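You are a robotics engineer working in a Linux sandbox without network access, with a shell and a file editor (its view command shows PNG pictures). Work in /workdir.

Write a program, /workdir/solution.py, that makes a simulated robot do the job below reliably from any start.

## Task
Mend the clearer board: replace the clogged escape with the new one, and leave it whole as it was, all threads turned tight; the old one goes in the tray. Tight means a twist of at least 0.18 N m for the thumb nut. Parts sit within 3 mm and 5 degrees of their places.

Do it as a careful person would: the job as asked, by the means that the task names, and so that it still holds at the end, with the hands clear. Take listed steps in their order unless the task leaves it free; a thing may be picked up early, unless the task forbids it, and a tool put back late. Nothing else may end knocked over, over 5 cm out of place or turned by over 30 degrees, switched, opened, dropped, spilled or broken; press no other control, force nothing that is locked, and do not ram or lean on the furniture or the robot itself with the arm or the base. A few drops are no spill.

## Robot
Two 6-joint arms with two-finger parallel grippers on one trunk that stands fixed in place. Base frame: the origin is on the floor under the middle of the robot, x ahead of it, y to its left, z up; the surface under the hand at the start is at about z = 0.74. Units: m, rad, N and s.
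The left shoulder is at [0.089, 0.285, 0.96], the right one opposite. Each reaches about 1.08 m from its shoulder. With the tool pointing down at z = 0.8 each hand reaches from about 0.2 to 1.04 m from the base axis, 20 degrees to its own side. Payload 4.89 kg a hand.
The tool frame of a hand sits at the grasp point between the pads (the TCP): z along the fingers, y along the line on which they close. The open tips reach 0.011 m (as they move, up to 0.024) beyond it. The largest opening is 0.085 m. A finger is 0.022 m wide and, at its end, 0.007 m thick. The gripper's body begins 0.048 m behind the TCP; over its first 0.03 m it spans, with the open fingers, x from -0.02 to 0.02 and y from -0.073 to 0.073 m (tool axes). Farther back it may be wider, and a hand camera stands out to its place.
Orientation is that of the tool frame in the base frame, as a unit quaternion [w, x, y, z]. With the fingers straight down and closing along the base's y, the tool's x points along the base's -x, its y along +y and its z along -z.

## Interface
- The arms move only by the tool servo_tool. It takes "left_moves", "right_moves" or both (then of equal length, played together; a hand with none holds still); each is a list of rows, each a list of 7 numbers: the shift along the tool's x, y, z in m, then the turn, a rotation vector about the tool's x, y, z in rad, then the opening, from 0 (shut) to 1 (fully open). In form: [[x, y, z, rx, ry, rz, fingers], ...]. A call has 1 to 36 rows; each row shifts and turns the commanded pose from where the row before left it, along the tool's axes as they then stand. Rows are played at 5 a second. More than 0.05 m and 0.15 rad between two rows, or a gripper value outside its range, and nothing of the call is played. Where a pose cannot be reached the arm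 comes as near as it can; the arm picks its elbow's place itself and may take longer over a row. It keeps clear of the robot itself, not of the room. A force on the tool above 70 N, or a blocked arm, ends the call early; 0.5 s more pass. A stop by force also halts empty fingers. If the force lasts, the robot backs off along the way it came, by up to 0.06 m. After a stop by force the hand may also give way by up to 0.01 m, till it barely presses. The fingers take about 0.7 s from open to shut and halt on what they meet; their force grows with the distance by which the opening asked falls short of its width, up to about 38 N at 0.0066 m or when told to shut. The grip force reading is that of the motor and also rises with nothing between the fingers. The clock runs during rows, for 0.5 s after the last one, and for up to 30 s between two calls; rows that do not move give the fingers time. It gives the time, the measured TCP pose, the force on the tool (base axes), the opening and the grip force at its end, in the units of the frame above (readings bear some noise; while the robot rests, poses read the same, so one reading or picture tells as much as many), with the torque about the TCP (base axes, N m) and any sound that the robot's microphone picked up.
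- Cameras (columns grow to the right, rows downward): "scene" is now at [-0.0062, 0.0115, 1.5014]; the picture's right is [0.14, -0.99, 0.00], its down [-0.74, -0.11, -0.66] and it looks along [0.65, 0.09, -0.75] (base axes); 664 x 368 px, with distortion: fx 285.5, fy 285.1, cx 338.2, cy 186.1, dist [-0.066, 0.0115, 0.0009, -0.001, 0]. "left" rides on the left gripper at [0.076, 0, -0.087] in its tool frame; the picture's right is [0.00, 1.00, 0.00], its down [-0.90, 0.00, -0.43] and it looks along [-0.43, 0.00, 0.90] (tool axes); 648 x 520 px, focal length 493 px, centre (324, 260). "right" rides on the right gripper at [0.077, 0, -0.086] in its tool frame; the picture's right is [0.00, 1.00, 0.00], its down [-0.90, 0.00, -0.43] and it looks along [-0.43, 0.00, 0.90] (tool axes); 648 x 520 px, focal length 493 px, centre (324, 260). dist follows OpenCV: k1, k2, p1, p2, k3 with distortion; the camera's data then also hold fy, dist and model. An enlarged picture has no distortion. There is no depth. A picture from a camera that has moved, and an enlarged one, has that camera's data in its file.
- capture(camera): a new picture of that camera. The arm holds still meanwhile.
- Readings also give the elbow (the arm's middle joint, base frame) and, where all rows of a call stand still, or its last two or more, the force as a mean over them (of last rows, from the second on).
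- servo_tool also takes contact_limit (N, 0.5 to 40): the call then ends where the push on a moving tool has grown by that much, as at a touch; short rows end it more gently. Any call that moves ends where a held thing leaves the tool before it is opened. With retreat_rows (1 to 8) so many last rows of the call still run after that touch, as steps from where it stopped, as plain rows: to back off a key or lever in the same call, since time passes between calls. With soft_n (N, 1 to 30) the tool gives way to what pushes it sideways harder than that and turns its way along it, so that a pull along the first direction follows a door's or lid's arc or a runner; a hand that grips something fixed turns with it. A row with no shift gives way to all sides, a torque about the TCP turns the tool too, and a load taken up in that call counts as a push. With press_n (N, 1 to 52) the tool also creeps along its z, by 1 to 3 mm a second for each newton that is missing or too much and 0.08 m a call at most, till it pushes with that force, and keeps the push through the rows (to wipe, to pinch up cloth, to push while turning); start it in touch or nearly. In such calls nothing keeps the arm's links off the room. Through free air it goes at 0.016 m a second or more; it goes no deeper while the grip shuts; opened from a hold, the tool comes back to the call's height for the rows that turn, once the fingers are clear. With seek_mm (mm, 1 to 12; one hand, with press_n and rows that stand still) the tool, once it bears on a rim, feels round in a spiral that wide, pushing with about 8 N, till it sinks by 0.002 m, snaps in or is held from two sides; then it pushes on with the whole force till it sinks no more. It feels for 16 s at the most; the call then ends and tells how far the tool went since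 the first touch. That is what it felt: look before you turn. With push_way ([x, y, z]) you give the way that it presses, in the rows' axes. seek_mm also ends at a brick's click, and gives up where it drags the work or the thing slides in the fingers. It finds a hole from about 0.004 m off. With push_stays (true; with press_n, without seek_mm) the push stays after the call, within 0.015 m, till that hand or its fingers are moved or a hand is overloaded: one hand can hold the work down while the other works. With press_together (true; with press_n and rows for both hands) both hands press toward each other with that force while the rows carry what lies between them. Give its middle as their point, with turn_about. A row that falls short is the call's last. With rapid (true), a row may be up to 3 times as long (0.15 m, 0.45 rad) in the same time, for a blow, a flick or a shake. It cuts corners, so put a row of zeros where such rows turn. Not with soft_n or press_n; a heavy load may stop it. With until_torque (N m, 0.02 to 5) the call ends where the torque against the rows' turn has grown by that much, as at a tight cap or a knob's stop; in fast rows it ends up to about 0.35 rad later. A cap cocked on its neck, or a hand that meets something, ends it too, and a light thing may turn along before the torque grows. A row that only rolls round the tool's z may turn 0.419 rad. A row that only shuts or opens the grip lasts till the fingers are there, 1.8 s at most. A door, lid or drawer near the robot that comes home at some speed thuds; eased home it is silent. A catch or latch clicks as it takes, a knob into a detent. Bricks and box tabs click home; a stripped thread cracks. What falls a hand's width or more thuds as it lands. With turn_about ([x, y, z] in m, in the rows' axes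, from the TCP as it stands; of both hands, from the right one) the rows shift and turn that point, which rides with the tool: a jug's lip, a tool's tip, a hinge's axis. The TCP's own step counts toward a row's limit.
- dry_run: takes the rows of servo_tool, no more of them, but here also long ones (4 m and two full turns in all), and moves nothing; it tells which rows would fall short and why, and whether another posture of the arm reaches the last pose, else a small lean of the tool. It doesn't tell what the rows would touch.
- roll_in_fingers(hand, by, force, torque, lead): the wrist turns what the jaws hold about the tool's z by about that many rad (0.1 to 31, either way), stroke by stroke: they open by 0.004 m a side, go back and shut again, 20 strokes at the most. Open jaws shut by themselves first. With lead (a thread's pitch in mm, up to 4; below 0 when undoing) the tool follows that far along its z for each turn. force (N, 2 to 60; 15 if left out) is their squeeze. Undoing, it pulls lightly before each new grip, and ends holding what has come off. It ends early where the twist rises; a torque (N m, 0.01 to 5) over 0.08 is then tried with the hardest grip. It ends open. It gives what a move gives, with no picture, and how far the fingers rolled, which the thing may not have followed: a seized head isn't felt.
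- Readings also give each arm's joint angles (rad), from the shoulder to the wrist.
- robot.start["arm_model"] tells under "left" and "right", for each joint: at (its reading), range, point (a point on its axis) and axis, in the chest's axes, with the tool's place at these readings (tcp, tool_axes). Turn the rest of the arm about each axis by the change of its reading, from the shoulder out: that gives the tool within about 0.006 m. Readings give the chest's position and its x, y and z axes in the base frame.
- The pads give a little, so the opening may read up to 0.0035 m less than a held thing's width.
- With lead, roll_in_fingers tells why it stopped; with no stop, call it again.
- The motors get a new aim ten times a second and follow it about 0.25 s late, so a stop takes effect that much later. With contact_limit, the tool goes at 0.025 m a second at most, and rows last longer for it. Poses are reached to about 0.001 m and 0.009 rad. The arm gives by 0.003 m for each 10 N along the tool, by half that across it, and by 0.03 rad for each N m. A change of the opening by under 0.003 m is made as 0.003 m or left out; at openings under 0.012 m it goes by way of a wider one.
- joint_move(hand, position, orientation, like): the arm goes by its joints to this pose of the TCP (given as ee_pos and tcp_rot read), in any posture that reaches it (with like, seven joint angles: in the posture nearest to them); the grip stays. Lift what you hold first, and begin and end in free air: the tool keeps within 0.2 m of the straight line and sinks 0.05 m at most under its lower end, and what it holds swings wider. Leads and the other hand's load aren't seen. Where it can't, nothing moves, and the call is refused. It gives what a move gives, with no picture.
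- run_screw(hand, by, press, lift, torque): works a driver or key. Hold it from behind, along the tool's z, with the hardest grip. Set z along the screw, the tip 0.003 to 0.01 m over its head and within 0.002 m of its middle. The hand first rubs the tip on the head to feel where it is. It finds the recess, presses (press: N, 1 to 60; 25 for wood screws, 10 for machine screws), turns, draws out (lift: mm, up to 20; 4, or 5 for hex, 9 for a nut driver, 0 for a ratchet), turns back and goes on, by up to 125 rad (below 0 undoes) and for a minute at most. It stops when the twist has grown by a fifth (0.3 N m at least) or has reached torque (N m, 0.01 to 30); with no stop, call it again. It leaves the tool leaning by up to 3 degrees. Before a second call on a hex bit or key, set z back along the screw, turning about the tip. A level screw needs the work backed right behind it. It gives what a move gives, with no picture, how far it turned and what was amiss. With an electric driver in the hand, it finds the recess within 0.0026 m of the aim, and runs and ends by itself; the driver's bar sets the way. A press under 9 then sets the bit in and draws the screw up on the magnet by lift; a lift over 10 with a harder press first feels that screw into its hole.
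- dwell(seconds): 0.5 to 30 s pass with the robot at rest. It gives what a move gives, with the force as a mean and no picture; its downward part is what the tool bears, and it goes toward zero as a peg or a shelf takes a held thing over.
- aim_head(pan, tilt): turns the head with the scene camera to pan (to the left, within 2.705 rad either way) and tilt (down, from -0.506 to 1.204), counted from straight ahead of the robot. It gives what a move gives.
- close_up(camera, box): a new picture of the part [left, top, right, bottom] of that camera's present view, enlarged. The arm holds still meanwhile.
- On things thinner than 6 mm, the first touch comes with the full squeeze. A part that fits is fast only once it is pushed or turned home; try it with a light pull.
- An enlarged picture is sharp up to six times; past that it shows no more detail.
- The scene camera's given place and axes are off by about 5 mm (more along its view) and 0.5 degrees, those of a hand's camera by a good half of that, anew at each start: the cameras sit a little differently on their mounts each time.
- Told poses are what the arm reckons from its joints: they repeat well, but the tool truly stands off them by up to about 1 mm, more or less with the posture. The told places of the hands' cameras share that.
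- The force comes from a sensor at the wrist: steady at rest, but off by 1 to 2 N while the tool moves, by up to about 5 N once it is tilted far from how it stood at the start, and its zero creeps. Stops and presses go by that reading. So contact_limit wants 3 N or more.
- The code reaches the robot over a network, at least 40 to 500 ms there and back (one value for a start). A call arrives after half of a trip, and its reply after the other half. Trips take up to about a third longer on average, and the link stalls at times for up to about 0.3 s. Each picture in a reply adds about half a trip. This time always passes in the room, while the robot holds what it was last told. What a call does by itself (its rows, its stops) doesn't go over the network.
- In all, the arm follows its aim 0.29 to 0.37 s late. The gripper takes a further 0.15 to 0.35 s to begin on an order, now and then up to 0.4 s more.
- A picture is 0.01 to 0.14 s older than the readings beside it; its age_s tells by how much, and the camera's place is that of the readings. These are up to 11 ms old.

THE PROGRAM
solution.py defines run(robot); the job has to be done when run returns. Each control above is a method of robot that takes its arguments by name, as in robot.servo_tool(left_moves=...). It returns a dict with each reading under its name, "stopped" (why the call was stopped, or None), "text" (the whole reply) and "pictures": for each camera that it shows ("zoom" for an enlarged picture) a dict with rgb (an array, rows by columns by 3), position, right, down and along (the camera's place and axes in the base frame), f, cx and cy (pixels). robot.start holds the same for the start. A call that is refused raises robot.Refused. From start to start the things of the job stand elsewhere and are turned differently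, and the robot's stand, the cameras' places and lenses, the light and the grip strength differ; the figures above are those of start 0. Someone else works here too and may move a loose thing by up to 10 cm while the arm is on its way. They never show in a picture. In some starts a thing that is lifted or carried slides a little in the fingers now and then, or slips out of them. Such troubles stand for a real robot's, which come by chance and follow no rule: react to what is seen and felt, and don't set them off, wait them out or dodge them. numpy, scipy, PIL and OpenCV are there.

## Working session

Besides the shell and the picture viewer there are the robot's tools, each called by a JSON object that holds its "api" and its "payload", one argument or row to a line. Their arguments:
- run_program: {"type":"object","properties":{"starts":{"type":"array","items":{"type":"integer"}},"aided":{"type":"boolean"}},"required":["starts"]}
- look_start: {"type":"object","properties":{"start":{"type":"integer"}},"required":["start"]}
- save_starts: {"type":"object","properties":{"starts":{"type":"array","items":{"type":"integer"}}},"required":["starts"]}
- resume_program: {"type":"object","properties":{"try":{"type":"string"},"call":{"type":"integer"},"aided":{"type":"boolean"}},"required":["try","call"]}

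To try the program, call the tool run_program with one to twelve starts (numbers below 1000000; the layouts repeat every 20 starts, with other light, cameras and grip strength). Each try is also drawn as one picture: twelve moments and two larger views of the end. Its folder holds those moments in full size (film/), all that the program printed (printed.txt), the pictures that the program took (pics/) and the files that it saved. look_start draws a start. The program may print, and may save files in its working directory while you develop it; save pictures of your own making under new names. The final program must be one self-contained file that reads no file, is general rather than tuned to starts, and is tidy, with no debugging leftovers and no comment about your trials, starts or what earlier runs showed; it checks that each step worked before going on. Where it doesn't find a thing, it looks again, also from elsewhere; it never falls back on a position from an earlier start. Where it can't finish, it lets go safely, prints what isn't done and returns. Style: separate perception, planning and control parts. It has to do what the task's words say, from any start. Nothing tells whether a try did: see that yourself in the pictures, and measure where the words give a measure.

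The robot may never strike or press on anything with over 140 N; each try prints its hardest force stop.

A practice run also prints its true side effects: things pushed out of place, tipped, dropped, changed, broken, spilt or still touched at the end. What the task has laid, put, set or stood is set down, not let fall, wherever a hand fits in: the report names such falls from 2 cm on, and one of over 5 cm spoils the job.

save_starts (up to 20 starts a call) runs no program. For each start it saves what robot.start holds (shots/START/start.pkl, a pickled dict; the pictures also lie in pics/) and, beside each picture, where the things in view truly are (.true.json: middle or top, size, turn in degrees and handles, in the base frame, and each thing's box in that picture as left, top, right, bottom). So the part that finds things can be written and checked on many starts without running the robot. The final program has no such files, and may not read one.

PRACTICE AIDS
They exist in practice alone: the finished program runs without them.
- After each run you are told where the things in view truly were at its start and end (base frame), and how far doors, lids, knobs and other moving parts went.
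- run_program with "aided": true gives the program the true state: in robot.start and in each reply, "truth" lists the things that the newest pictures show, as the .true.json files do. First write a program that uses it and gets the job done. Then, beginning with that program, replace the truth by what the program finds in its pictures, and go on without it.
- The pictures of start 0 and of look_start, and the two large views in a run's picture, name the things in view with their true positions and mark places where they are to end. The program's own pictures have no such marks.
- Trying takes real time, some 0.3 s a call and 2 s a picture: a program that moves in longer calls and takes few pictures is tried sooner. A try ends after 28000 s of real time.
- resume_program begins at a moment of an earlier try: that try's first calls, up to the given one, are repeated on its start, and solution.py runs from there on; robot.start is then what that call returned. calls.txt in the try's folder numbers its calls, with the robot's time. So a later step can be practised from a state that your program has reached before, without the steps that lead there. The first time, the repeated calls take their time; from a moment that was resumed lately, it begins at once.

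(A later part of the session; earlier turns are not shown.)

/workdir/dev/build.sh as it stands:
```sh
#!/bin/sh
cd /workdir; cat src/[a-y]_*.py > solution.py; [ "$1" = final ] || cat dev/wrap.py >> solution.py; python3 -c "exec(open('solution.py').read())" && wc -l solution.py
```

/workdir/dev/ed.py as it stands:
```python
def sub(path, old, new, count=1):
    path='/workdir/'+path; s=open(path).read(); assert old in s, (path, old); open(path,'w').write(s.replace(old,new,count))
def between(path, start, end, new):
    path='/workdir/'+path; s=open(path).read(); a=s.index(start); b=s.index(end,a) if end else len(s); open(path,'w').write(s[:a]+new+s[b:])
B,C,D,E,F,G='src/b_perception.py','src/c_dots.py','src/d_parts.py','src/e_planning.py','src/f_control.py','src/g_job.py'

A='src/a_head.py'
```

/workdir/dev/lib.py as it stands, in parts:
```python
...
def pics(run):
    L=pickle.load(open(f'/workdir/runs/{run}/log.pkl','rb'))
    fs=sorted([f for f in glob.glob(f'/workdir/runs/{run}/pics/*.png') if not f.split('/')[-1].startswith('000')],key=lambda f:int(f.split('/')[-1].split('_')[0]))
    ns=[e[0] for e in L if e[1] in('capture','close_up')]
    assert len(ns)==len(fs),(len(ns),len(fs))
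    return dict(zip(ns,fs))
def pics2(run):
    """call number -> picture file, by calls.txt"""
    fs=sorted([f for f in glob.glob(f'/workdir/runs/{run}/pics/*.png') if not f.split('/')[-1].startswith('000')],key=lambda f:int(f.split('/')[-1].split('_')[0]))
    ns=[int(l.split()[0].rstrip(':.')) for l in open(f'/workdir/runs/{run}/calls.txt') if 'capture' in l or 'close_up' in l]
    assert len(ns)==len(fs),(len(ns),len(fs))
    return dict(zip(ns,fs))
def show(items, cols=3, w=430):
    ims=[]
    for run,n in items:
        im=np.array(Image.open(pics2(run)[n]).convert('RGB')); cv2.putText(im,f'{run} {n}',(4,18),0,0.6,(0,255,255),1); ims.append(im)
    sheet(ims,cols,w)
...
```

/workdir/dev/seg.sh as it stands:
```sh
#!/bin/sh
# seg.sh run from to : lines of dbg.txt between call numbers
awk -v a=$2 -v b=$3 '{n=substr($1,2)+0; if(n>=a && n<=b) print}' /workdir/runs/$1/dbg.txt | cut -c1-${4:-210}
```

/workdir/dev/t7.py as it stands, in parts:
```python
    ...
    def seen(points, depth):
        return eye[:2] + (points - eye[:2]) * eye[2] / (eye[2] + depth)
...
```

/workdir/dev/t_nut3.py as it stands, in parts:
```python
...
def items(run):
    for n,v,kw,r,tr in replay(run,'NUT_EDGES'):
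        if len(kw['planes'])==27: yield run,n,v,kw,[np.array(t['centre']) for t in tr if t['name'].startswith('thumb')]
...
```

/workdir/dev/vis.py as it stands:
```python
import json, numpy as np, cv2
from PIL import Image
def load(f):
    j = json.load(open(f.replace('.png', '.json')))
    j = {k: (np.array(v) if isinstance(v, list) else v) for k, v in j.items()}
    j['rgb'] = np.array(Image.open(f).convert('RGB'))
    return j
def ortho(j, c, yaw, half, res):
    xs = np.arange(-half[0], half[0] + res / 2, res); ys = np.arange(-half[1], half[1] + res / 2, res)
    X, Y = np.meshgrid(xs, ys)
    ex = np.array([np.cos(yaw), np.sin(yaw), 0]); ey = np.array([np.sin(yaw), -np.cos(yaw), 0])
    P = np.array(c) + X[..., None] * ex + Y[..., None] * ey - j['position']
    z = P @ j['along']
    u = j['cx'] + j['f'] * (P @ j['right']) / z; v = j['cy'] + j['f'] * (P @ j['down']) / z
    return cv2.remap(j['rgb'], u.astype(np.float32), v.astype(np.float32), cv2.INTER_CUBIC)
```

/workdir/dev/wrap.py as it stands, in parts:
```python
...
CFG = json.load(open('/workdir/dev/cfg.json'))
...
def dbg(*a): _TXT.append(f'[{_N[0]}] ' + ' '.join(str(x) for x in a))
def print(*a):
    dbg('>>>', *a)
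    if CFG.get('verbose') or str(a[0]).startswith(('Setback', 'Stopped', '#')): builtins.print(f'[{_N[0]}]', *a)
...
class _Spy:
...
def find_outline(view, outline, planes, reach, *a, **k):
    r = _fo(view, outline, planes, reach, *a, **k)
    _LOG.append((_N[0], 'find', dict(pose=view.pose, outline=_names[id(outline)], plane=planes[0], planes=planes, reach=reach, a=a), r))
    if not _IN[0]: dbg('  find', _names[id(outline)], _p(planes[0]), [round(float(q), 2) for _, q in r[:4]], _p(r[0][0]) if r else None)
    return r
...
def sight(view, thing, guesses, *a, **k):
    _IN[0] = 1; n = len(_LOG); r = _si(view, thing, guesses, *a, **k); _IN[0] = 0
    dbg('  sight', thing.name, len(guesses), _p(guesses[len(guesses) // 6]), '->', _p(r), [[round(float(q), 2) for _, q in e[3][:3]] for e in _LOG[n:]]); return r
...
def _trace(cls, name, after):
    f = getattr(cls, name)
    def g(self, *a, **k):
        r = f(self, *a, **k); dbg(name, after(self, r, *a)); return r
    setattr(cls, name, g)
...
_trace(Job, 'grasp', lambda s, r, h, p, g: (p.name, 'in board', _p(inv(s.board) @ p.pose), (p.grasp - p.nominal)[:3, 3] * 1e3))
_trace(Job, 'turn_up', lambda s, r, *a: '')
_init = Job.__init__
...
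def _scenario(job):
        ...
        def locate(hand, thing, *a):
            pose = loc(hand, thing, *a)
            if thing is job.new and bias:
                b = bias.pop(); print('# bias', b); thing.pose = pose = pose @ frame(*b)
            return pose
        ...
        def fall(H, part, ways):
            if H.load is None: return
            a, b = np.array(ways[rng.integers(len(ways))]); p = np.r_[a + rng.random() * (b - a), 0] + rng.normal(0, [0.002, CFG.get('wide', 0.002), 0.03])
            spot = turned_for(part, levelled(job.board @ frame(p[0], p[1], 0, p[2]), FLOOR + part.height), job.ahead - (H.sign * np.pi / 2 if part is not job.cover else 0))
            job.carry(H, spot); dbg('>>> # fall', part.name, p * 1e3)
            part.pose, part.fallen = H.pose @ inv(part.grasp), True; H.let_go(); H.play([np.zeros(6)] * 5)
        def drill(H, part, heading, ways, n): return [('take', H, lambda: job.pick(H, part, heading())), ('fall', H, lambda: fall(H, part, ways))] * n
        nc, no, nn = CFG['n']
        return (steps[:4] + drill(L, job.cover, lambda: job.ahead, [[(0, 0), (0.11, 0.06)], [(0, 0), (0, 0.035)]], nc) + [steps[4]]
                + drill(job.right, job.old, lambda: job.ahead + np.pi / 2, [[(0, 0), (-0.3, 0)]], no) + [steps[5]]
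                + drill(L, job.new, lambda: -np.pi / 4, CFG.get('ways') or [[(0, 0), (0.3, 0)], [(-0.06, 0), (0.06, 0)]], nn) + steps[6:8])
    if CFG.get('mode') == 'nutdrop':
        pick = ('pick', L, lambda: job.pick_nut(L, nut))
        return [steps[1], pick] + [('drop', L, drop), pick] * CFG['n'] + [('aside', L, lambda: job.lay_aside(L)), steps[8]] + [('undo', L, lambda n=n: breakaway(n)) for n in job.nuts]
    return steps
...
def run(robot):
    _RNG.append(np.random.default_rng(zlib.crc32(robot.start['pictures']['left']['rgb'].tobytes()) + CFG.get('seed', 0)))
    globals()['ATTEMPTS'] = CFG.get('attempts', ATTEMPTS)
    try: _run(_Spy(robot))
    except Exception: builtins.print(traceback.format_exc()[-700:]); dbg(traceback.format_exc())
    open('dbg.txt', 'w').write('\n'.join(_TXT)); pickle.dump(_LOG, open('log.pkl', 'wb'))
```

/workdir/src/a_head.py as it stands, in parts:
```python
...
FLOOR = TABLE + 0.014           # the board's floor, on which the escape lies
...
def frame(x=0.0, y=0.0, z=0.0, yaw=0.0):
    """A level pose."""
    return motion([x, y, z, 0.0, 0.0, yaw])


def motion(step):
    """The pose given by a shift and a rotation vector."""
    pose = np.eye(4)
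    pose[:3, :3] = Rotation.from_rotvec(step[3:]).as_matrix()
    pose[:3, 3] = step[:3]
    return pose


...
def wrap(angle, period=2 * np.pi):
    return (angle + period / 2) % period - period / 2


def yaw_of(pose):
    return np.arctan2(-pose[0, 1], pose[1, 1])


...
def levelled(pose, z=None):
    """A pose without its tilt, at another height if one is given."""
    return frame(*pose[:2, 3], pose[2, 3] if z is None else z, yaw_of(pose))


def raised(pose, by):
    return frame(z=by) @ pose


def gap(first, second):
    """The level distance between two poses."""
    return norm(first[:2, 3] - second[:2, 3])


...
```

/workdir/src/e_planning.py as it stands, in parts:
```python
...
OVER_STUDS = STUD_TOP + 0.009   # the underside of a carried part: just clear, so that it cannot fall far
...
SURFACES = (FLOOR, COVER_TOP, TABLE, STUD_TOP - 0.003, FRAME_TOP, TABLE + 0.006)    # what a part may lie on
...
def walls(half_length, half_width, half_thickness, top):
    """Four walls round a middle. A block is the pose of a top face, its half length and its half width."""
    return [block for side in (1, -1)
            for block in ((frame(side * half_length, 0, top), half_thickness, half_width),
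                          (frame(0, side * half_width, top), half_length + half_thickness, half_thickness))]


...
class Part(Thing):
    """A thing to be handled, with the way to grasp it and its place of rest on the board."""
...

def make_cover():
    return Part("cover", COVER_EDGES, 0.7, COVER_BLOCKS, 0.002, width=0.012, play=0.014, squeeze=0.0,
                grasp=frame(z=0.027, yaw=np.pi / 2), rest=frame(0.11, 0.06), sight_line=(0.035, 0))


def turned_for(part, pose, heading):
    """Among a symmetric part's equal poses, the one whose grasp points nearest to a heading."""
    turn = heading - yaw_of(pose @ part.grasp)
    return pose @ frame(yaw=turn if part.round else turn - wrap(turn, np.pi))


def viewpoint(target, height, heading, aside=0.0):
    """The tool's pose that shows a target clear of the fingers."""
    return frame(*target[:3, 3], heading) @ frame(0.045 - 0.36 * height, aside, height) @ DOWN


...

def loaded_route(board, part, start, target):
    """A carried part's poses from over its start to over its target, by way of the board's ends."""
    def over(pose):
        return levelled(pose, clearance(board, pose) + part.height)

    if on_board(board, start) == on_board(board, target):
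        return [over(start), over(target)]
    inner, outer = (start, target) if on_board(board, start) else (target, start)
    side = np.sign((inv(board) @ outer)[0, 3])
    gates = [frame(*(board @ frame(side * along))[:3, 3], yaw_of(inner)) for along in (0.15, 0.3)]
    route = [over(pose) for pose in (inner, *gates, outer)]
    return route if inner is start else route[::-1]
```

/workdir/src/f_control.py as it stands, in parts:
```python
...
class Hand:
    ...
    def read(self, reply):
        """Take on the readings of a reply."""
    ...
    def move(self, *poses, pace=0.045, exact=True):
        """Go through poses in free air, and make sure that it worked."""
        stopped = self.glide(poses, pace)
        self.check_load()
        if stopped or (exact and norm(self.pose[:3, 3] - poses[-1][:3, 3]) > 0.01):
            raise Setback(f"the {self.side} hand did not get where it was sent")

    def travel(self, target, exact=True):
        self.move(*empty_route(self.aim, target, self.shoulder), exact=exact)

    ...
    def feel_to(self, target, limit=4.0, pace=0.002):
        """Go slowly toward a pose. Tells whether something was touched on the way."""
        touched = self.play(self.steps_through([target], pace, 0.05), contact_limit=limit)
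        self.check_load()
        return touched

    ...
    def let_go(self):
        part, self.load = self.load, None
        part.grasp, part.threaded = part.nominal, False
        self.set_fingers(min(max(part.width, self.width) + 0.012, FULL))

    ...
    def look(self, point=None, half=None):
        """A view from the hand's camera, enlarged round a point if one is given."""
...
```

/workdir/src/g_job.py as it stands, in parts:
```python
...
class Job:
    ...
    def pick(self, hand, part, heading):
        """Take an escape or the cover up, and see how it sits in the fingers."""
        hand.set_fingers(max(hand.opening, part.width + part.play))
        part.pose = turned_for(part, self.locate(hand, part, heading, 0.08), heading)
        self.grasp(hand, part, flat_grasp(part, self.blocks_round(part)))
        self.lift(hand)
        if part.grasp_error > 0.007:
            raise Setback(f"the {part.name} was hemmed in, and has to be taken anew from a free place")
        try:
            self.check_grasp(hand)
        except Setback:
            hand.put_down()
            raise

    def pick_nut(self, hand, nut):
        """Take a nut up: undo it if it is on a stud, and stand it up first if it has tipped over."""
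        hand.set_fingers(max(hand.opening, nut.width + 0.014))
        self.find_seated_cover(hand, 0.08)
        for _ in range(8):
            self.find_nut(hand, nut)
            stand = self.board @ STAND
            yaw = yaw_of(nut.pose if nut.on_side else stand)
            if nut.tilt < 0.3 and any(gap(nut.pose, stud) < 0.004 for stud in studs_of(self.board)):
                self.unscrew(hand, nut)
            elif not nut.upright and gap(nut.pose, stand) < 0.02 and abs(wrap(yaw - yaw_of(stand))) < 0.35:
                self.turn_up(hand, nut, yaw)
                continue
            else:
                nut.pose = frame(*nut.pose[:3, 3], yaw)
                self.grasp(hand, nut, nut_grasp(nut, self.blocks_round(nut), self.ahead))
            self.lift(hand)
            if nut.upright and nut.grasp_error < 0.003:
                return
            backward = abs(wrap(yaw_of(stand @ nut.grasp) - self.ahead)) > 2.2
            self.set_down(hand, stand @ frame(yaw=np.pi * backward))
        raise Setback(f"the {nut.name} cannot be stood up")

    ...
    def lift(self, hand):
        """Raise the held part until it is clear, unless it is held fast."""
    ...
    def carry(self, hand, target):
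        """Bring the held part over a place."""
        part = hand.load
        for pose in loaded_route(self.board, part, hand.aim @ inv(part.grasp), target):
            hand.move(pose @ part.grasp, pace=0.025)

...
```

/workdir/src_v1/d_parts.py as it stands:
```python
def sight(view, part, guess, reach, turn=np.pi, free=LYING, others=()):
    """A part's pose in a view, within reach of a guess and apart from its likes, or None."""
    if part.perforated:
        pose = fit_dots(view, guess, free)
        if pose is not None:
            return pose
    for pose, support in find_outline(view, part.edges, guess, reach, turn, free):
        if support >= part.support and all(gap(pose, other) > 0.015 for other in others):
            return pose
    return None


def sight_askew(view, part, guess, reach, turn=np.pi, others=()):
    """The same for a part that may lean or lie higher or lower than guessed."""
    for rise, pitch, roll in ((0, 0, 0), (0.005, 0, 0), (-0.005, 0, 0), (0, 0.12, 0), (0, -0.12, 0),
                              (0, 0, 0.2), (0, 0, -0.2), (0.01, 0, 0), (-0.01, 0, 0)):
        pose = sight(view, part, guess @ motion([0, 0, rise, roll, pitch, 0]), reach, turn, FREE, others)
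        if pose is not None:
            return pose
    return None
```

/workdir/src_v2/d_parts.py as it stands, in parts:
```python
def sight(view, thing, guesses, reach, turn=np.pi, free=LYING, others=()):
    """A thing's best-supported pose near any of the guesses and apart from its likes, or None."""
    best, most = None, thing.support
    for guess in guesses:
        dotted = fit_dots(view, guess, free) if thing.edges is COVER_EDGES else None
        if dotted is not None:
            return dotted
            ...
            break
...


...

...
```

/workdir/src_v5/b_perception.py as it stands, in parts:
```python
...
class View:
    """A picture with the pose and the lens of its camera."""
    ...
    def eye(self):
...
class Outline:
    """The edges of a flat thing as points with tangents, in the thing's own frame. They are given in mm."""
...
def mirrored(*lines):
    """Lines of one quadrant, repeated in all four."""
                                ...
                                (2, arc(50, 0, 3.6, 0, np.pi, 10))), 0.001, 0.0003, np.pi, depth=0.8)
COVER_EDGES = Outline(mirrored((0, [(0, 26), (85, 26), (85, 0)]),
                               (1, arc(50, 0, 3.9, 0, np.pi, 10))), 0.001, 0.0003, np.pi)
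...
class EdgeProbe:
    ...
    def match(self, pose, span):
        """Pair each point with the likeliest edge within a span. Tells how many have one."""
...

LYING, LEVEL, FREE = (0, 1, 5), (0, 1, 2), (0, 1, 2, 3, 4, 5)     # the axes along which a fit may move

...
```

{"api": "run_program", "payload": {
  "starts": [1,12,6,18],
  "aided": true
}}

```text
start 1: the program ran to its end; ended at 1780 s after 404 calls; force stops 0; side effects: none; picture: runs/034_start1/film.png
truly, at the start (base frame, m): clearer board middle [0.588, -0.074, 0.761], turned -83.0 degrees; new escape middle [0.666, 0.347, 0.748], turned 171.0 degrees; perforated cover middle [0.588, -0.074, 0.778], turned -83.0 degrees; thumb nut middle [0.581, -0.025, 0.78], turned -83.0 degrees; thumb nut middle [0.594, -0.124, 0.78], turned -83.0 degrees; clogged escape middle [0.588, -0.074, 0.762], turned -83.0 degrees; tray top [0.544, -0.436, 0.744], turned -96.0 degrees; tray middle [0.544, -0.436, 0.756], turned -96.0 degrees; leaflet middle [0.9, -0.186, 0.873], turned -83.0 degrees; clay plant pot middle [0.95, -0.54, 0.81], turned -98.0 degrees
truly, at the end (base frame, m): clearer board middle [0.587, -0.074, 0.761], turned -83.0 degrees; new escape middle [0.572, -0.075, 0.78], turned 95.0 degrees; perforated cover middle [0.515, 0.027, 0.762], turned -83.0 degrees; thumb nut middle [0.642, -0.007, 0.762], turned -86.0 degrees; thumb nut middle [0.656, -0.126, 0.762], turned -85.0 degrees; clogged escape middle [0.543, -0.437, 0.752], turned 174.0 degrees; tray top [0.544, -0.436, 0.744], turned -96.0 degrees; tray middle [0.544, -0.436, 0.756], turned -96.0 degrees
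[318] Setback: the new escape is nowhere to be seen
[346] Setback: the new escape is nowhere to be seen
[373] Setback: the new escape is nowhere to be seen
[403] Setback: the new escape is nowhere to be seen
[403] Stopped, as there were too many setbacks. Not done: take, fall, fitting the new escape, fitting the cover.

start 12: the program ran to its end; ended at 1633 s after 401 calls; force stops 0; side effects: none; picture: runs/034_start12/film.png
truly, at the start (base frame, m): clearer board middle [0.705, 0.032, 0.761], turned -80.0 degrees; new escape middle [0.684, 0.468, 0.748], turned 79.0 degrees; perforated cover middle [0.705, 0.032, 0.778], turned -80.0 degrees; thumb nut middle [0.696, 0.081, 0.78], turned -80.0 degrees; thumb nut middle [0.713, -0.018, 0.78], turned -80.0 degrees; clogged escape middle [0.705, 0.032, 0.762], turned -80.0 degrees; tray top [0.783, -0.332, 0.744], turned -94.0 degrees; tray middle [0.783, -0.332, 0.756], turned -94.0 degrees
truly, at the end (base frame, m): clearer board middle [0.705, 0.032, 0.761], turned -80.0 degrees; new escape middle [0.745, 0.019, 0.78], turned 101.0 degrees; perforated cover middle [0.627, 0.129, 0.762], turned -80.0 degrees; thumb nut middle [0.777, -0.016, 0.762], turned -84.0 degrees; clogged escape middle [0.785, -0.332, 0.752], turned 176.0 degrees; tray top [0.783, -0.332, 0.744], turned -94.0 degrees; separator middle [0.725, -0.811, 0.792], turned 0.0 degrees; separator middle [0.725, -0.846, 0.792], turned 0.0 degrees; separator middle [0.725, -0.879, 0.792], turned 0.0 degrees
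[304] Setback: the new escape is nowhere to be seen
[333] Setback: the new escape is nowhere to be seen
[365] Setback: the new escape is nowhere to be seen
[400] Setback: the new escape is nowhere to be seen
[400] Stopped, as there were too many setbacks. Not done: take, fall, take, fall, take, fall, take, fall, fitting the new escape, fitting the cover.

start 6: the program ran to its end; ended at 1668 s after 373 calls; force stops 0; side effects: none; picture: runs/034_start6/film.png
truly, at the start (base frame, m): clearer board middle [0.608, -0.009, 0.761], turned -76.0 degrees; new escape middle [0.589, 0.393, 0.748], turned -106.0 degrees; perforated cover middle [0.608, -0.009, 0.778], turned -76.0 degrees; thumb nut middle [0.596, 0.04, 0.78], turned -76.0 degrees; thumb nut middle [0.62, -0.057, 0.78], turned -76.0 degrees; clogged escape middle [0.608, -0.009, 0.762], turned -76.0 degrees; tray top [0.544, -0.375, 0.744], turned -101.0 degrees; tray middle [0.544, -0.375, 0.756], turned -101.0 degrees
truly, at the end (base frame, m): clearer board middle [0.608, -0.008, 0.761], turned -76.0 degrees; new escape middle [0.591, -0.013, 0.78], turned -75.0 degrees; perforated cover middle [0.524, 0.083, 0.762], turned -76.0 degrees; thumb nut middle [0.653, 0.064, 0.762], turned -79.0 degrees; thumb nut middle [0.683, -0.052, 0.762], turned -80.0 degrees; clogged escape middle [0.545, -0.377, 0.752], turned 169.0 degrees; tray top [0.544, -0.375, 0.744], turned -101.0 degrees; tray middle [0.544, -0.375, 0.756], turned -101.0 degrees; separator middle [0.625, -0.861, 0.792], turned 0.0 degrees; separator middle [0.625, -0.896, 0.792], turned 0.0 degrees; separator middle [0.625, -0.929, 0.792], turned 0.0 degrees
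[224] Setback: the fingers met something beside the new escape
[294] Setback: the new escape is nowhere to be seen
[320] Setback: the new escape is nowhere to be seen
[346] Setback: the new escape is nowhere to be seen
[372] Setback: the new escape is nowhere to be seen
[372] Stopped, as there were too many setbacks. Not done: take, fall, take, fall, take, fall, fitting the new escape, fitting the cover.

start 18: the program ran to its end; ended at 1103 s after 379 calls; force stops 0; side effects: none; picture: runs/034_start18/film.png
truly, at the start (base frame, m): clearer board middle [0.551, 0.016, 0.761], turned -83.0 degrees; new escape middle [0.62, 0.378, 0.748], turned -71.0 degrees; perforated cover middle [0.551, 0.016, 0.778], turned -83.0 degrees; thumb nut middle [0.545, 0.066, 0.78], turned -83.0 degrees; thumb nut middle [0.557, -0.033, 0.78], turned -83.0 degrees; clogged escape middle [0.551, 0.016, 0.762], turned -83.0 degrees; tray top [0.568, -0.323, 0.744], turned -90.0 degrees; leaflet middle [0.896, 0.107, 0.873], turned -78.0 degrees; tray middle [0.568, -0.323, 0.756], turned -90.0 degrees
truly, at the end (base frame, m): clearer board middle [0.551, 0.017, 0.761], turned -83.0 degrees; new escape middle [0.551, 0.018, 0.762], turned -83.0 degrees; perforated cover middle [0.551, 0.017, 0.778], turned -83.0 degrees; thumb nut middle [0.607, 0.083, 0.762], turned -88.0 degrees; thumb nut middle [0.622, -0.035, 0.762], turned -87.0 degrees; clogged escape middle [0.566, -0.323, 0.752], turned -180.0 degrees; tray top [0.568, -0.323, 0.744], turned -90.0 degrees; separator middle [0.575, -0.811, 0.792], turned 0.0 degrees; separator middle [0.575, -0.846, 0.792], turned 0.0 degrees; separator middle [0.575, -0.879, 0.792], turned 0.0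 degrees; tray middle [0.568, -0.323, 0.756], turned -90.0 degrees
[242] Setback: the new escape was hemmed in, and has to be taken anew from a free place
[300] Setback: the new escape was hemmed in, and has to be taken anew from a free place
```

```bash
cd /workdir; cat > dev/falls.sh <<'E'
#!/bin/sh
for r in "$@"; do echo "== $r"; awk '/# fall/{f=$0; sub(/.*# fall /,"",f); want=1} want&&/TRUE/{ if (match($0,/\(.(new esc|clogged|perfora)[^)]*\)/)) {print $1, f, substr($0,RSTART,RLENGTH); want=0}} /Setback/{print "      ",$1,substr($0,index($0,"Setback")+9,50)}' runs/$r/dbg.txt | cut -c1-120; done
E
chmod +x dev/falls.sh; dev/falls.sh 034_start1 034_start12 034_start6 034_start18; python3 - <<'E'
exec(open('dev/lib.py').read())
it=[]
for r,n in (('034_start1',319),('034_start12',305),('034_start6',295)):
    P=pics2(r); it+=[(r,k) for k in sorted(P) if k>n][1:3]
show(it[::2]+it[1::2],3,430)
E
```

```text
== 034_start1
[236] new escape [-3.61 -7.89 25.46] ('new esc', 0.602, -0.078, 0.762, 93.0, 0)
[250] new escape [-11.98  -8.96  60.16] ('new esc', 0.6, -0.085, 0.762, 100.0, 0)
[264] new escape [ 27.91  10.4  -11.11] ('new esc', 0.571, -0.046, 0.763, 92.0, 2)
[278] new escape [-7.04  4.83  2.43] ('new esc', 0.578, -0.09, 0.763, 91.0, 2)
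[292] new escape [  2.78   2.62 -17.24] ('new esc', 0.572, -0.075, 0.78, 95.0, 90)
       [318] the new escape is nowhere to be seen
       [346] the new escape is nowhere to be seen
       [373] the new escape is nowhere to be seen
       [403] the new escape is nowhere to be seen
== 034_start12
[266] new escape [-17.01  -8.56 -46.16] ('new esc', 0.715, 0.019, 0.782, 100.0, 14)
[278] new escape [-21.5  -11.67  26.25] ('new esc', 0.745, 0.019, 0.78, 101.0, 90)
       [304] the new escape is nowhere to be seen
       [333] the new escape is nowhere to be seen
       [365] the new escape is nowhere to be seen
       [400] the new escape is nowhere to be seen
== 034_start6
       [224] the fingers met something beside the new escape
[244] new escape [-15.83  -8.41  44.85] ('new esc', 0.627, -0.02, 0.762, -67.0, 0)
[258] new escape [-30.05 -12.77   0.13] ('new esc', 0.627, -0.035, 0.776, -77.0, 10)
[272] new escape [-1.74  3.04 14.18] ('new esc', 0.591, -0.013, 0.78, -75.0, 90)
       [294] the new escape is nowhere to be seen
       [320] the new escape is nowhere to be seen
       [346] the new escape is nowhere to be seen
       [372] the new escape is nowhere to be seen
== 034_start18
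[235] new escape [ -0.82  -8.77 -10.42] ('new esc', 0.574, 0.02, 0.776, -84.0, 37)
       [242] the new escape was hemmed in, and has to be taken 
[265] new escape [13.27 -5.01 14.57] ('new esc', 0.549, 0.03, 0.762, -80.0, 0)
[279] new escape [ -8.16   5.98 -22.98] ('new esc', 0.545, 0.008, 0.762, -84.0, 0)
[293] new escape [ 0.23  5.79 -9.56] ('new esc', 0.531, 0.014, 0.778, -84.0, 42)
       [300] the new escape was hemmed in, and has to be taken 
[323] new escape [-14.6   -7.78  11.07] ('new esc', 0.567, 0.005, 0.762, -77.0, 0)
[337] new escape [18.88 10.61 32.07] ('new esc', 0.539, 0.027, 0.763, -81.0, 2)
```

View /workdir/pics/m.png

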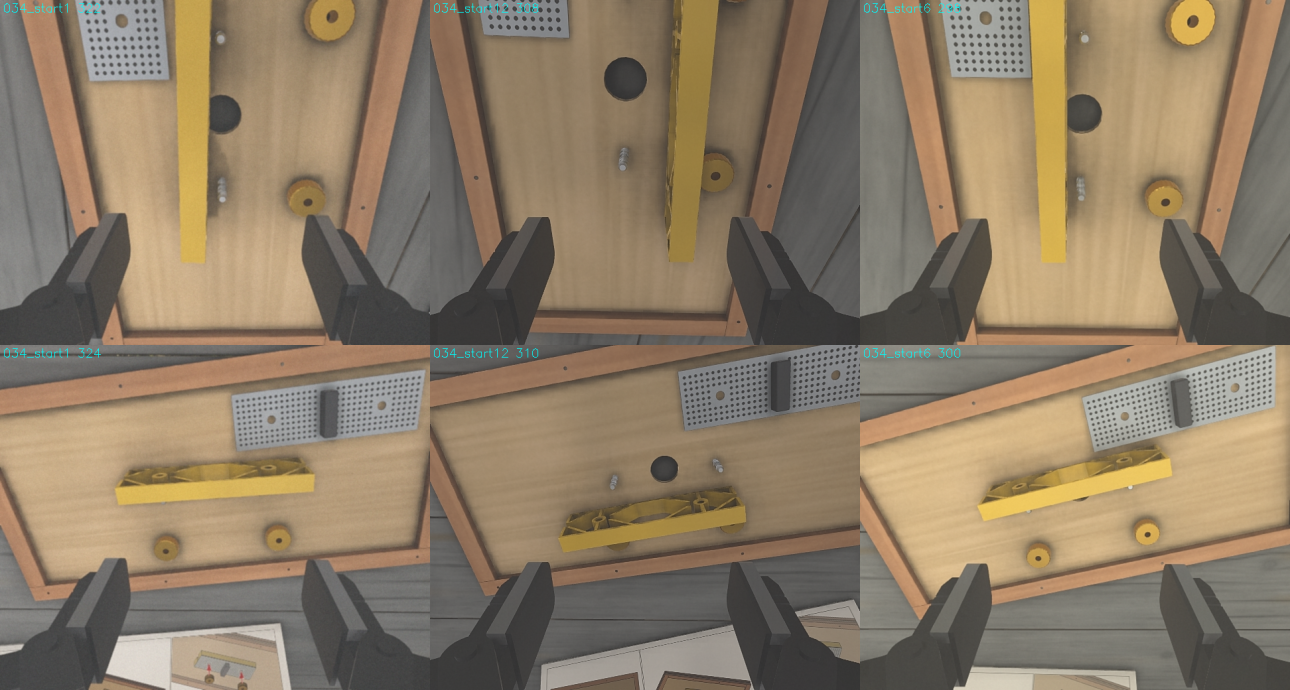

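```bash
cd /workdir; cat > dev/side.py <<'E'
exec(open('/workdir/dev/lib.py').read())
from multiprocessing import Pool
WALL = Outline(mirrored((0, [(0, 8), (85, 8)]), (1, [(85, 8), (85, 0)])), 0.001, 0.0005, np.pi)
TRUE={'034_start1':(292,345,0.572,-0.075),'034_start12':(278,333,0.745,0.019),'034_start6':(272,320,0.591,-0.013),'033_start1':(405,440,0.568,-0.076),'033_start12':(438,462,0.722,0.053),'034_start18':(230,300,0.55,0.016)}
C=[]
for run,(lo,hi,x,y) in TRUE.items():
    L=pickle.load(open(f'/workdir/runs/{run}/log.pkl','rb')); F=pics(run); seen=set()
    for n,name,kw,r in L:
        if name=='find' and lo<=n<hi and 'left' in F[n] and n not in seen and kw['pose'][2,3]>1.0 and gap(kw['pose'],frame(x-0.08,y))<0.15:
            v=View(load(F[n])); v.pose=kw['pose']; C.append((run,n,v,x,y)); seen.add(n)
def one(k):
    run,n,v,x,y=C[k]; t=time.process_time()
    f=find_outline(v,WALL,[frame(x+0.02,y,s+0.052) for s in SURFACES],0.1)
    return f'{run} {n} eye {v.eye[2]:.2f} %.0fs '%(time.process_time()-t)+' '.join('%.2f(%.0f %.0f %.0f)'%(q,(p[0,3]-x)*1e3,(p[1,3]-y)*1e3,(p[2,3]-FLOOR)*1e3) for p,q in f[:4])
with Pool(2) as p: print('\n'.join(p.map(one,range(len(C)))))
E
OMP_NUM_THREADS=1 timeout 570 python3 dev/side.py
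```

```text
034_start1 294 eye 1.07 10s 0.83(-1 -1 52) 0.50(2 1 44) 0.50(5 -6 38) 0.50(3 -4 44)
034_start1 306 eye 1.07 10s 0.56(-1 -2 52) 0.50(5 -3 44) 0.50(9 -5 38) 0.50(9 3 38)
034_start1 308 eye 1.07 10s 0.97(-0 -1 52) 0.62(105 -88 70) 0.56(0 1 44) 0.50(101 -83 77)
034_start1 320 eye 1.13 10s 0.95(-1 -2 52) 0.50(2 1 44) 0.50(4 2 38) 0.19(79 22 70)
034_start1 324 eye 1.07 10s 0.86(-1 -1 52) 0.50(2 1 44) 0.50(5 -6 38) 0.50(5 3 38)
034_start1 334 eye 1.07 9s 0.69(-0 -2 52) 0.44(10 -7 38) 0.31(5 1 44) 0.31(9 3 38)
034_start1 336 eye 1.07 10s 0.94(-0 -1 52) 0.50(0 1 44) 0.50(101 -83 77) 0.50(109 -94 62)
034_start12 280 eye 1.07 11s 0.56(1 -1 52) 0.50(5 -3 44) 0.25(34 -9 62) 0.25(23 -4 77)
034_start12 292 eye 1.07 9s 0.94(1 -1 52) 0.56(49 -64 77) 0.50(53 -69 70) 0.50(58 -75 62)
034_start12 296 eye 1.07 9s 0.50(53 -100 70) 0.50(49 -98 77) 0.50(58 -101 62) 0.12(51 -86 70)
034_start12 306 eye 1.13 9s 0.88(1 -1 52) 0.69(-5 2 62) 0.50(6 -3 44) 0.50(9 -4 38)
034_start12 310 eye 1.07 9s 0.93(1 -1 52) 0.50(5 2 44) 0.50(7 4 38) 0.25(28 -6 70)
034_start12 321 eye 1.07 8s 0.94(1 -1 52) 0.50(53 -69 70) 0.50(49 -64 77) 0.50(58 -75 62)
034_start12 325 eye 1.07 8s 0.56(53 -100 70) 0.50(49 -98 77) 0.50(58 -101 62) 0.12(50 -82 70)
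034_start6 274 eye 1.07 9s 0.88(-1 0 52) 0.50(5 -4 38) 0.50(2 -2 44) 0.50(3 4 38)
034_start6 282 eye 1.07 9s 0.69(4 3 44) 0.50(7 4 38) 0.50(-1 0 52) 0.44(63 8 70)
034_start6 284 eye 1.07 10s 1.00(-1 0 52) 0.50(-0 -2 44) 0.50(114 -70 70) 0.50(1 -4 38)
034_start6 296 eye 1.13 11s 0.99(-1 0 52) 0.50(2 -1 44) 0.50(3 5 38) 0.50(5 -2 38)
034_start6 300 eye 1.07 10s 0.87(-1 0 52) 0.50(2 -2 44) 0.50(5 -4 38) 0.50(3 4 38)
034_start6 308 eye 1.07 10s 0.56(3 2 44) 0.50(-1 -0 52) 0.50(64 6 70) 0.50(71 8 62)
034_start6 310 eye 1.07 9s 0.86(-1 0 52) 0.53(0 -2 44) 0.50(115 -70 70) 0.50(120 -75 62)
033_start1 409 eye 1.07 9s 0.31(93 -1 52) 0.31(79 3 70) 0.31(74 5 77) 0.31(98 2 44)
033_start1 423 eye 1.07 9s 0.25(81 14 52) 0.19(64 6 70) 0.19(71 9 62) 0.19(58 3 77)
033_start1 431 eye 1.13 11s 0.25(78 18 77) 0.25(80 3 77) 0.25(85 1 70) 0.25(82 20 70)
033_start1 436 eye 1.07 11s 0.44(89 -3 52) 0.38(81 -6 62) 0.38(95 -0 44) 0.38(99 2 38)
033_start12 444 eye 1.07 10s 0.50(32 101 62) 0.50(27 95 70) 0.50(23 90 77) 0.25(50 -4 62)
033_start12 460 eye 1.07 10s 0.50(72 -98 77) 0.06(54 24 70) 0.06(50 46 70) 0.06(53 47 62)
034_start18 250 eye 1.13 11s 0.31(70 -8 70) 0.31(65 -6 77) 0.31(63 11 77) 0.31(68 14 70)
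```

```bash
cd /workdir; python3 - <<'E'
exec(open('dev/ed.py').read())
sub(B,'COVER_EDGES = Outline(','''WALL_EDGES = Outline(mirrored((0, [(0, 8), (85, 8)]), (1, [(85, 8), (85, 0)])), 0.001, 0.0005, np.pi)
COVER_EDGES = Outline(''')
sub(B,'LYING, LEVEL, FREE = (0, 1, 5), (0, 1, 2), (0, 1, 2, 3, 4, 5)     # the axes along which a fit may move','''# The axes along which a fit may move: x, y, z and the turns about them.
LYING, LEVEL, STANDING, FREE = (0, 1, 5), (0, 1, 2), (0, 1, 2, 5), (0, 1, 2, 3, 4, 5)''')
sub(E,'def make_cover():','''def make_standing(escape):
    """An escape that stands on one of its long walls. Its frame then lies on the other."""
    return Part(escape.name, WALL_EDGES, 0.75, [], escape.width, width=escape.height, play=0.014, squeeze=0.012,
                grasp=frame(z=0.007), rest=levelled(escape.rest, 0.0), sight_line=None)


def make_cover():''')
sub(E,'def loaded_route(','''def toppling(standing, rest, side):
    """A standing escape's poses beside a place, upright and tipped halfway down toward it."""
    upright = rest @ frame(0, -side * (standing.height + standing.width) / 2)
    edge = frame(0, side * standing.width / 2, -standing.height)
    return upright, upright @ edge @ motion([0, 0, 0, -side * np.pi / 4, 0, 0]) @ inv(edge)


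def loaded_route(''')
sub(G,'''        part.pose = turned_for(part, self.locate(hand, part, heading, 0.08), heading)
        self.grasp(hand, part, flat_grasp''','''        try:
            part.pose = turned_for(part, self.locate(hand, part, heading, 0.08), heading)
        except Setback:
            if part.fallen and part is not self.cover:
                self.lay_flat(hand, part, heading)
            raise
        self.grasp(hand, part, flat_grasp''')
sub(G,'    def pick_nut(self','''    def lay_flat(self, hand, escape, heading):
        """If an escape has fallen on its side, take it to its place of rest and tip it back."""
        standing = make_standing(escape)
        last = turned_for(standing, levelled(escape.pose, FLOOR + standing.height), heading)
        for facing in (yaw_of(last), self.ahead):
            hand.travel(viewpoint(last, 0.16, facing), exact=False)
            pose = sight(hand.look(), standing, [last], 0.1, free=STANDING)
            if pose is not None:
                break
        else:
            return
        standing.pose = turned_for(standing, pose, heading)
        rest = turned_for(standing, self.board @ standing.rest, yaw_of(standing.pose))
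        upright, leaning = toppling(standing, rest, np.sign((inv(standing.pose) @ last)[1, 3]))
        self.grasp(hand, standing, standing.pose @ standing.nominal)
        self.lift(hand)
        escape.pose = self.board @ escape.rest
        self.carry(hand, upright)
        hand.move(raised(leaning, OVER_STUDS - FLOOR) @ standing.grasp, pace=0.025)
        hand.feel_to(leaning @ standing.grasp, pace=0.003)
        hand.let_go()
        hand.move(hand.aim @ frame(z=-0.04), pace=0.005)

    def pick_nut(self''')
sub('dev/wrap.py',"_trace(Job, 'turn_up'","_trace(Job, 'lay_flat', lambda s, r, *a: '')\n_trace(Job, 'turn_up'")
sub('dev/wrap.py',"CFG.get('ways') or [[(0, 0), (0.3, 0)]","CFG.get('ways') or [[(0, 0), (0.3, 0)]")
sub('dev/wrap.py',"[[(0, 0), (-0.3, 0)]], no)","CFG.get('ways') or [[(0, 0), (-0.3, 0)]], no)")
sub('dev/wrap.py',"[0.002, CFG.get('wide', 0.002), 0.03])","[0.002, CFG.get('wide', 0.002), CFG.get('turn', 0.03)])")
sub('dev/wrap.py',"    globals()['ATTEMPTS']","    if CFG.get('spots'): globals()['search_spots'] = (lambda f: lambda *a: f(*a)[:CFG['spots']])(search_spots)\n    globals()['ATTEMPTS']")
E
awk 'length>110{print FILENAME": "FNR": "length}' src/*.py
```

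```text
src/e_planning.py: 110: 112
```

```bash
cd /workdir; python3 - <<'E'
exec(open('dev/ed.py').read())
sub(E,'''width=escape.height, play=0.014, squeeze=0.012,
                grasp=frame(z=0.007), rest=''','''width=escape.height, play=0.014,
                squeeze=0.012, grasp=frame(z=0.007), rest=''')
E
awk 'length>110{print FILENAME": "FNR": "length}' src/*.py; dev/build.sh
echo '{"mode":"falls","n":[0,2,3],"wide":0.0005,"turn":0.01,"attempts":4,"spots":1,"ways":[[[0,0.0025],[0,0.0035]],[[0,-0.0025],[0,-0.0035]]]}' > dev/cfg.json
```

```text
1788 solution.py
```

{"api": "run_program", "payload": {
  "starts": [1,14,6,3],
  "aided": true
}}

```text
start 1: the program ran to its end; ended at 1140 s after 366 calls; force stops 0; side effects: none; picture: runs/035_start1/film.png
truly, at the start (base frame, m): clearer board middle [0.588, -0.074, 0.761], turned -83.0 degrees; new escape middle [0.666, 0.347, 0.748], turned 171.0 degrees; perforated cover middle [0.588, -0.074, 0.778], turned -83.0 degrees; thumb nut middle [0.581, -0.025, 0.78], turned -83.0 degrees; thumb nut middle [0.594, -0.124, 0.78], turned -83.0 degrees; clogged escape middle [0.588, -0.074, 0.762], turned -83.0 degrees; tray top [0.544, -0.436, 0.744], turned -96.0 degrees; tray middle [0.544, -0.436, 0.756], turned -96.0 degrees; leaflet middle [0.9, -0.186, 0.873], turned -83.0 degrees; clay plant pot middle [0.95, -0.54, 0.81], turned -98.0 degrees
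truly, at the end (base frame, m): clearer board middle [0.587, -0.073, 0.761], turned -83.0 degrees; new escape middle [0.587, -0.074, 0.762], turned 98.0 degrees; perforated cover middle [0.587, -0.074, 0.778], turned -82.0 degrees; thumb nut middle [0.642, -0.007, 0.762], turned -86.0 degrees; thumb nut middle [0.656, -0.125, 0.762], turned -84.0 degrees; clogged escape middle [0.543, -0.436, 0.752], turned 174.0 degrees; tray top [0.544, -0.436, 0.744], turned -96.0 degrees; tray middle [0.544, -0.436, 0.756], turned -96.0 degrees
[237] Setback: the clogged escape is nowhere to be seen

start 14: the program ran to its end; ended at 944 s after 289 calls; force stops 0; side effects: none; picture: runs/035_start14/film.png
truly, at the start (base frame, m): clearer board middle [0.763, 0.132, 0.761], turned -98.0 degrees; new escape middle [0.662, 0.443, 0.748], turned -12.0 degrees; perforated cover middle [0.763, 0.132, 0.778], turned -98.0 degrees; thumb nut middle [0.77, 0.182, 0.78], turned -98.0 degrees; thumb nut middle [0.756, 0.083, 0.78], turned -98.0 degrees; clogged escape middle [0.763, 0.132, 0.762], turned -98.0 degrees; tray top [0.671, -0.233, 0.744], turned -84.0 degrees; tray middle [0.671, -0.233, 0.756], turned -84.0 degrees
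truly, at the end (base frame, m): clearer board middle [0.763, 0.133, 0.761], turned -98.0 degrees; new escape middle [0.662, 0.443, 0.748], turned -12.0 degrees; perforated cover middle [0.719, 0.249, 0.762], turned -98.0 degrees; thumb nut middle [0.83, 0.183, 0.762], turned -133.0 degrees; thumb nut middle [0.816, 0.065, 0.762], turned -131.0 degrees; clogged escape middle [0.782, 0.129, 0.78], turned -98.0 degrees; tray top [0.671, -0.233, 0.744], turned -84.0 degrees; separator middle [0.725, -0.711, 0.792], turned 0.0 degrees; separator middle [0.725, -0.746, 0.792], turned 0.0 degrees; separator middle [0.725, -0.779, 0.792], turned 0.0 degrees; comb section middle [0.569, -0.892, 0.794], turned -92.0 degrees; comb section middle [0.651, -0.892, 0.794], turned -87.0 degrees
[225] Setback: the clogged escape is nowhere to be seen
[245] Setback: the clogged escape is nowhere to be seen
[264] Setback: the clogged escape is nowhere to be seen
[288] Setback: the clogged escape is nowhere to be seen
[288] Stopped, as there were too many setbacks. Not done: take, fall, putting the clogged escape in the tray, take, fall, take, fall, take, fall, fitting the new escape, fitting the cover.

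start 6: the program ran to its end; ended at 1270 s after 406 calls; force stops 0; side effects: none; picture: runs/035_start6/film.png
truly, at the start (base frame, m): clearer board middle [0.608, -0.009, 0.761], turned -76.0 degrees; new escape middle [0.589, 0.393, 0.748], turned -106.0 degrees; perforated cover middle [0.608, -0.009, 0.778], turned -76.0 degrees; thumb nut middle [0.596, 0.04, 0.78], turned -76.0 degrees; thumb nut middle [0.62, -0.057, 0.78], turned -76.0 degrees; clogged escape middle [0.608, -0.009, 0.762], turned -76.0 degrees; tray top [0.544, -0.375, 0.744], turned -101.0 degrees; tray middle [0.544, -0.375, 0.756], turned -101.0 degrees
truly, at the end (base frame, m): clearer board middle [0.608, -0.008, 0.761], turned -76.0 degrees; new escape middle [0.608, -0.008, 0.762], turned -76.0 degrees; perforated cover middle [0.608, -0.008, 0.778], turned -76.0 degrees; thumb nut middle [0.654, 0.065, 0.762], turned -78.0 degrees; thumb nut middle [0.682, -0.052, 0.762], turned -81.0 degrees; clogged escape middle [0.546, -0.377, 0.752], turned 170.0 degrees; tray top [0.544, -0.375, 0.744], turned -101.0 degrees; tray middle [0.544, -0.375, 0.756], turned -101.0 degrees; separator middle [0.625, -0.861, 0.792], turned 0.0 degrees
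[232] Setback: the clogged escape was hemmed in, and has to be taken anew from a free place
[303] Setback: the new escape is nowhere to be seen
[361] Setback: the new escape is nowhere to be seen

start 3: the program ran to its end; ended at 1154 s after 374 calls; force stops 0; side effects: none; picture: runs/035_start3/film.png
truly, at the start (base frame, m): clearer board middle [0.422, 0.051, 0.761], turned -90.0 degrees; new escape middle [0.59, 0.446, 0.748], turned -25.0 degrees; perforated cover middle [0.422, 0.051, 0.778], turned -90.0 degrees; thumb nut middle [0.422, 0.101, 0.78], turned -90.0 degrees; thumb nut middle [0.422, 0.001, 0.78], turned -90.0 degrees; clogged escape middle [0.422, 0.051, 0.762], turned -90.0 degrees; tray top [0.606, -0.273, 0.744], turned -98.0 degrees; tray middle [0.606, -0.273, 0.756], turned -98.0 degrees; leaflet middle [0.843, 0.062, 0.873], turned -77.0 degrees; clay plant pot middle [0.9, -0.39, 0.81], turned -98.0 degrees
truly, at the end (base frame, m): clearer board middle [0.423, 0.052, 0.761], turned -90.0 degrees; new escape middle [0.423, 0.052, 0.762], turned -90.0 degrees; perforated cover middle [0.422, 0.052, 0.778], turned -90.0 degrees; thumb nut middle [0.486, 0.111, 0.762], turned -103.0 degrees; thumb nut middle [0.484, -0.008, 0.762], turned -92.0 degrees; clogged escape middle [0.606, -0.272, 0.752], turned 171.0 degrees; tray top [0.606, -0.273, 0.744], turned -98.0 degrees; separator middle [0.525, -0.761, 0.792], turned 0.0 degrees; separator middle [0.525, -0.796, 0.792], turned 0.0 degrees; separator middle [0.525, -0.829, 0.792], turned 0.0 degrees
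[231] Setback: the clogged escape is not between the fingers as it should be
[301] Setback: the new escape is nowhere to be seen
```

```bash
cd /workdir; dev/falls.sh 035_start1 035_start14 035_start6 035_start3; dev/seg.sh 035_start6 291 308 170 | grep -v "find ESC"; dev/seg.sh 035_start14 205 226 200 | grep "sight\|TRUE"; python3 - <<'E'
exec(open('dev/lib.py').read())
P=pics2('035_start14'); a=[k for k in sorted(P) if k<=225][-2:]
Q=pics2('035_start6'); b=[k for k in sorted(Q) if k<=303][-1:]+[k for k in sorted(Q) if k>303][:1]
R=pics2('035_start1'); c=[k for k in sorted(R) if k<=237][-1:]+[k for k in sorted(R) if k>237][:1]
show([('035_start14',k) for k in a]+[('035_start6',k) for k in b]+[('035_start1',k) for k in c],3,430)
E
```

```text
== 035_start1
[208] clogged escape [-1.12  2.8   8.49] ('clogged', 0.574, -0.077, 0.78, -82.0, 90)
       [237] the clogged escape is nowhere to be seen
[254] clogged escape [-3.54  2.86 20.05] ('clogged', 0.58, -0.083, 0.762, -84.0, 0)
[295] new escape [ 4.19  3.08 -3.7 ] ('new esc', 0.573, -0.069, 0.762, 91.0, 0)
[309] new escape [2.97 2.31 0.81] ('new esc', 0.577, -0.069, 0.762, 96.0, 0)
[323] new escape [ 2.78 -3.1  -5.75] ('new esc', 0.61, -0.066, 0.775, 97.0, 35)
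== 035_start14
[210] clogged escape [ 0.37 -3.48 -2.33] ('clogged', 0.782, 0.129, 0.78, -98.0, 90)
       [225] the clogged escape is nowhere to be seen
       [245] the clogged escape is nowhere to be seen
       [264] the clogged escape is nowhere to be seen
       [288] the clogged escape is nowhere to be seen
== 035_start6
[209] clogged escape [-4.07  3.47 14.95] ('clogged', 0.601, -0.016, 0.762, -77.0, 0)
[223] clogged escape [-0.99  3.02  0.04] ('clogged', 0.588, -0.014, 0.777, -77.0, 42)
       [232] the clogged escape was hemmed in, and has to be ta
[282] new escape [-1.74 -3.32  4.73] ('new esc', 0.626, -0.004, 0.78, -78.0, 90)
       [303] the new escape is nowhere to be seen
[320] new escape [-0.88 -2.64 12.28] ('new esc', 0.608, -0.008, 0.762, -76.0, 0)
[334] new escape [-3.57 -3.43 -6.1 ] ('new esc', 0.638, -0.001, 0.78, -77.0, 90)
       [361] the new escape is nowhere to be seen
== 035_start3
[208] clogged escape [ 3.58  1.92 -4.72] ('clogged', 0.412, 0.044, 0.762, -95.0, 0)
[222] clogged escape [ 3.07  2.86 -7.26] ('clogged', 0.401, 0.051, 0.778, -92.0, 43)
       [231] the clogged escape is not between the fingers as i
[279] new escape [2.83 2.31 0.83] ('new esc', 0.406, 0.053, 0.78, -92.0, 90)
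       [301] the new escape is nowhere to be seen
[318] new escape [-1.02 -2.56  2.81] ('new esc', 0.423, 0.052, 0.762, -90.0, 0)
[339] new escape [ 1.21  2.09 -3.16] ('new esc', 0.422, 0.052, 0.799, -90.0, 0)
[291]    l t823 16 rows  [610.6   3.7 966.3] j7 -0.871 F [0.4, -0.4, 0.1] Tz 0.01 w 0.0671 0.1  
[292]   sight new escape 1 (611.8 -7.6 806.0 | -75.6 tilt 0.0) -> (625.1 -2.3 806.1 | -78.0 tilt 0.0) [[0.94, 0.62, 0.62]]
[293]    l t827 1 rows  [610.5   3.7 966.5] j7 -0.871 F [0.4, -0.4, -0.1] Tz 0.0 w 0.0301 0.0  
[294]    l t828 4 rows  [626.3  -3.3 843.1] j7 -0.913 F [0.6, 0.2, 0.2] Tz 0.0 w 0.0301 0.0  
[295]    l t831 9 rows {'contact_limit': 4.0} [626.7  -3.6 814.2] j7 -0.913 F [0.1, 0.0, -0.1] Tz 0.01 w 0.0301 0.0  
[296]    l t832 1 rows  [626.7  -3.6 814.2] j7 -0.913 F [-0.1, -0.1, 0.1] Tz 0.0 w 0.0157 17.8  
[296] grasp ('new escape', 'in board', '(-0.2 -17.9 52.1 | 177.7 tilt 0.0)', array([0.22, 1.  , 0.94]))
[297]    l t835 9 rows {'contact_limit': 5.0} [626.2  -3.5 850.5] j7 -0.913 F [0.1, 0.3, -0.6] Tz -0.03 w 0.0157 17.8  
[298]    l t836 2 rows  [626.1  -3.4 851.2] j7 -0.913 F [0.0, 0.0, -0.8] Tz -0.03 w 0.0157 17.4  
[299]    l t838 6 rows  [ 625.7 -116.8  851.4] j7 -0.74 F [0.3, 0.1, -0.5] Tz 0.0 w 0.0157 17.5  
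[300]    l t840 7 rows  [ 582.4 -127.8  839.7] j7 -0.656 F [1.1, 1.6, 2.0] Tz -0.16 w 0.0157 17.7  
[301]    l t844 14 rows {'contact_limit': 4.0} [ 582.7 -127.7  803. ] j7 -0.656 F [1.1, 1.3, 2.4] Tz -0.11 w 0.0157 17.6  
[302]    l t845 1 rows  [ 582.7 -127.7  802.9] j7 -0.646 F [1.1, 0.9, 2.8] Tz -0.09 w 0.0275 0.1  
[303]    l t847 9 rows  [ 555.2 -134.3  830.8] j7 -0.602 F [1.2, 1.0, 2.0] Tz -0.12 w 0.0275 0.1  
[303] lay_flat 
[303] >>> Setback: the new escape is nowhere to be seen
[304]    l t853 26 rows  [ 554.5  -21.4 1044.9] j7 0.775 F [0.0, -0.5, 0.2] Tz -0.01 w 0.0275 0.0  
[305]    TRUE [('new esc', 0.595, -0.125, 0.762, -76.0, 0)]
[305]   sight board 1 (607.7 -6.6 764.0 | 104.2 tilt 0.0) -> (606.6 -7.5 764.0 | 104.3 tilt 0.0) [[0.95, 0.82, 0.8]]
[306]    l t856 1 rows  [ 554.4  -21.4 1044.9] j7 0.775 F [0.2, -0.5, 0.3] Tz -0.01 w 0.0655 0.0  
[307]    l t861 21 rows  [ 595.5 -141.8  850.9] j7 -0.681 F [0.3, -0.1, 0.1] Tz 0.0 w 0.0655 0.0  
[308]   sight new escape 45 (590.2 -125.2 788.0 | 104.3 tilt 6.9) -> (594.5 -124.1 770.3 | 104.0 tilt 0.3) [[0.89, 0.89, 0.89]]
[210]    TRUE [('clogged', 0.782, 0.129, 0.78, -98.0, 90)]
[210]   sight clogged escape 45 (766.1 131.3 788.0 | 82.5 tilt 6.9) -> None [[0.19, 0.17, 0.15]]
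[212]   sight clogged escape 45 (766.1 131.3 788.0 | 82.5 tilt 6.9) -> None [[0.23, 0.21, 0.21]]
[223]   sight clogged escape 1 (766.1 131.3 806.0 | 82.5 tilt 0.0) -> None [[0.73, 0.62, 0.62]]
[225]   sight clogged escape 1 (766.1 131.3 806.0 | 82.5 tilt 0.0) -> None [[0.25, 0.19, 0.12]]
```

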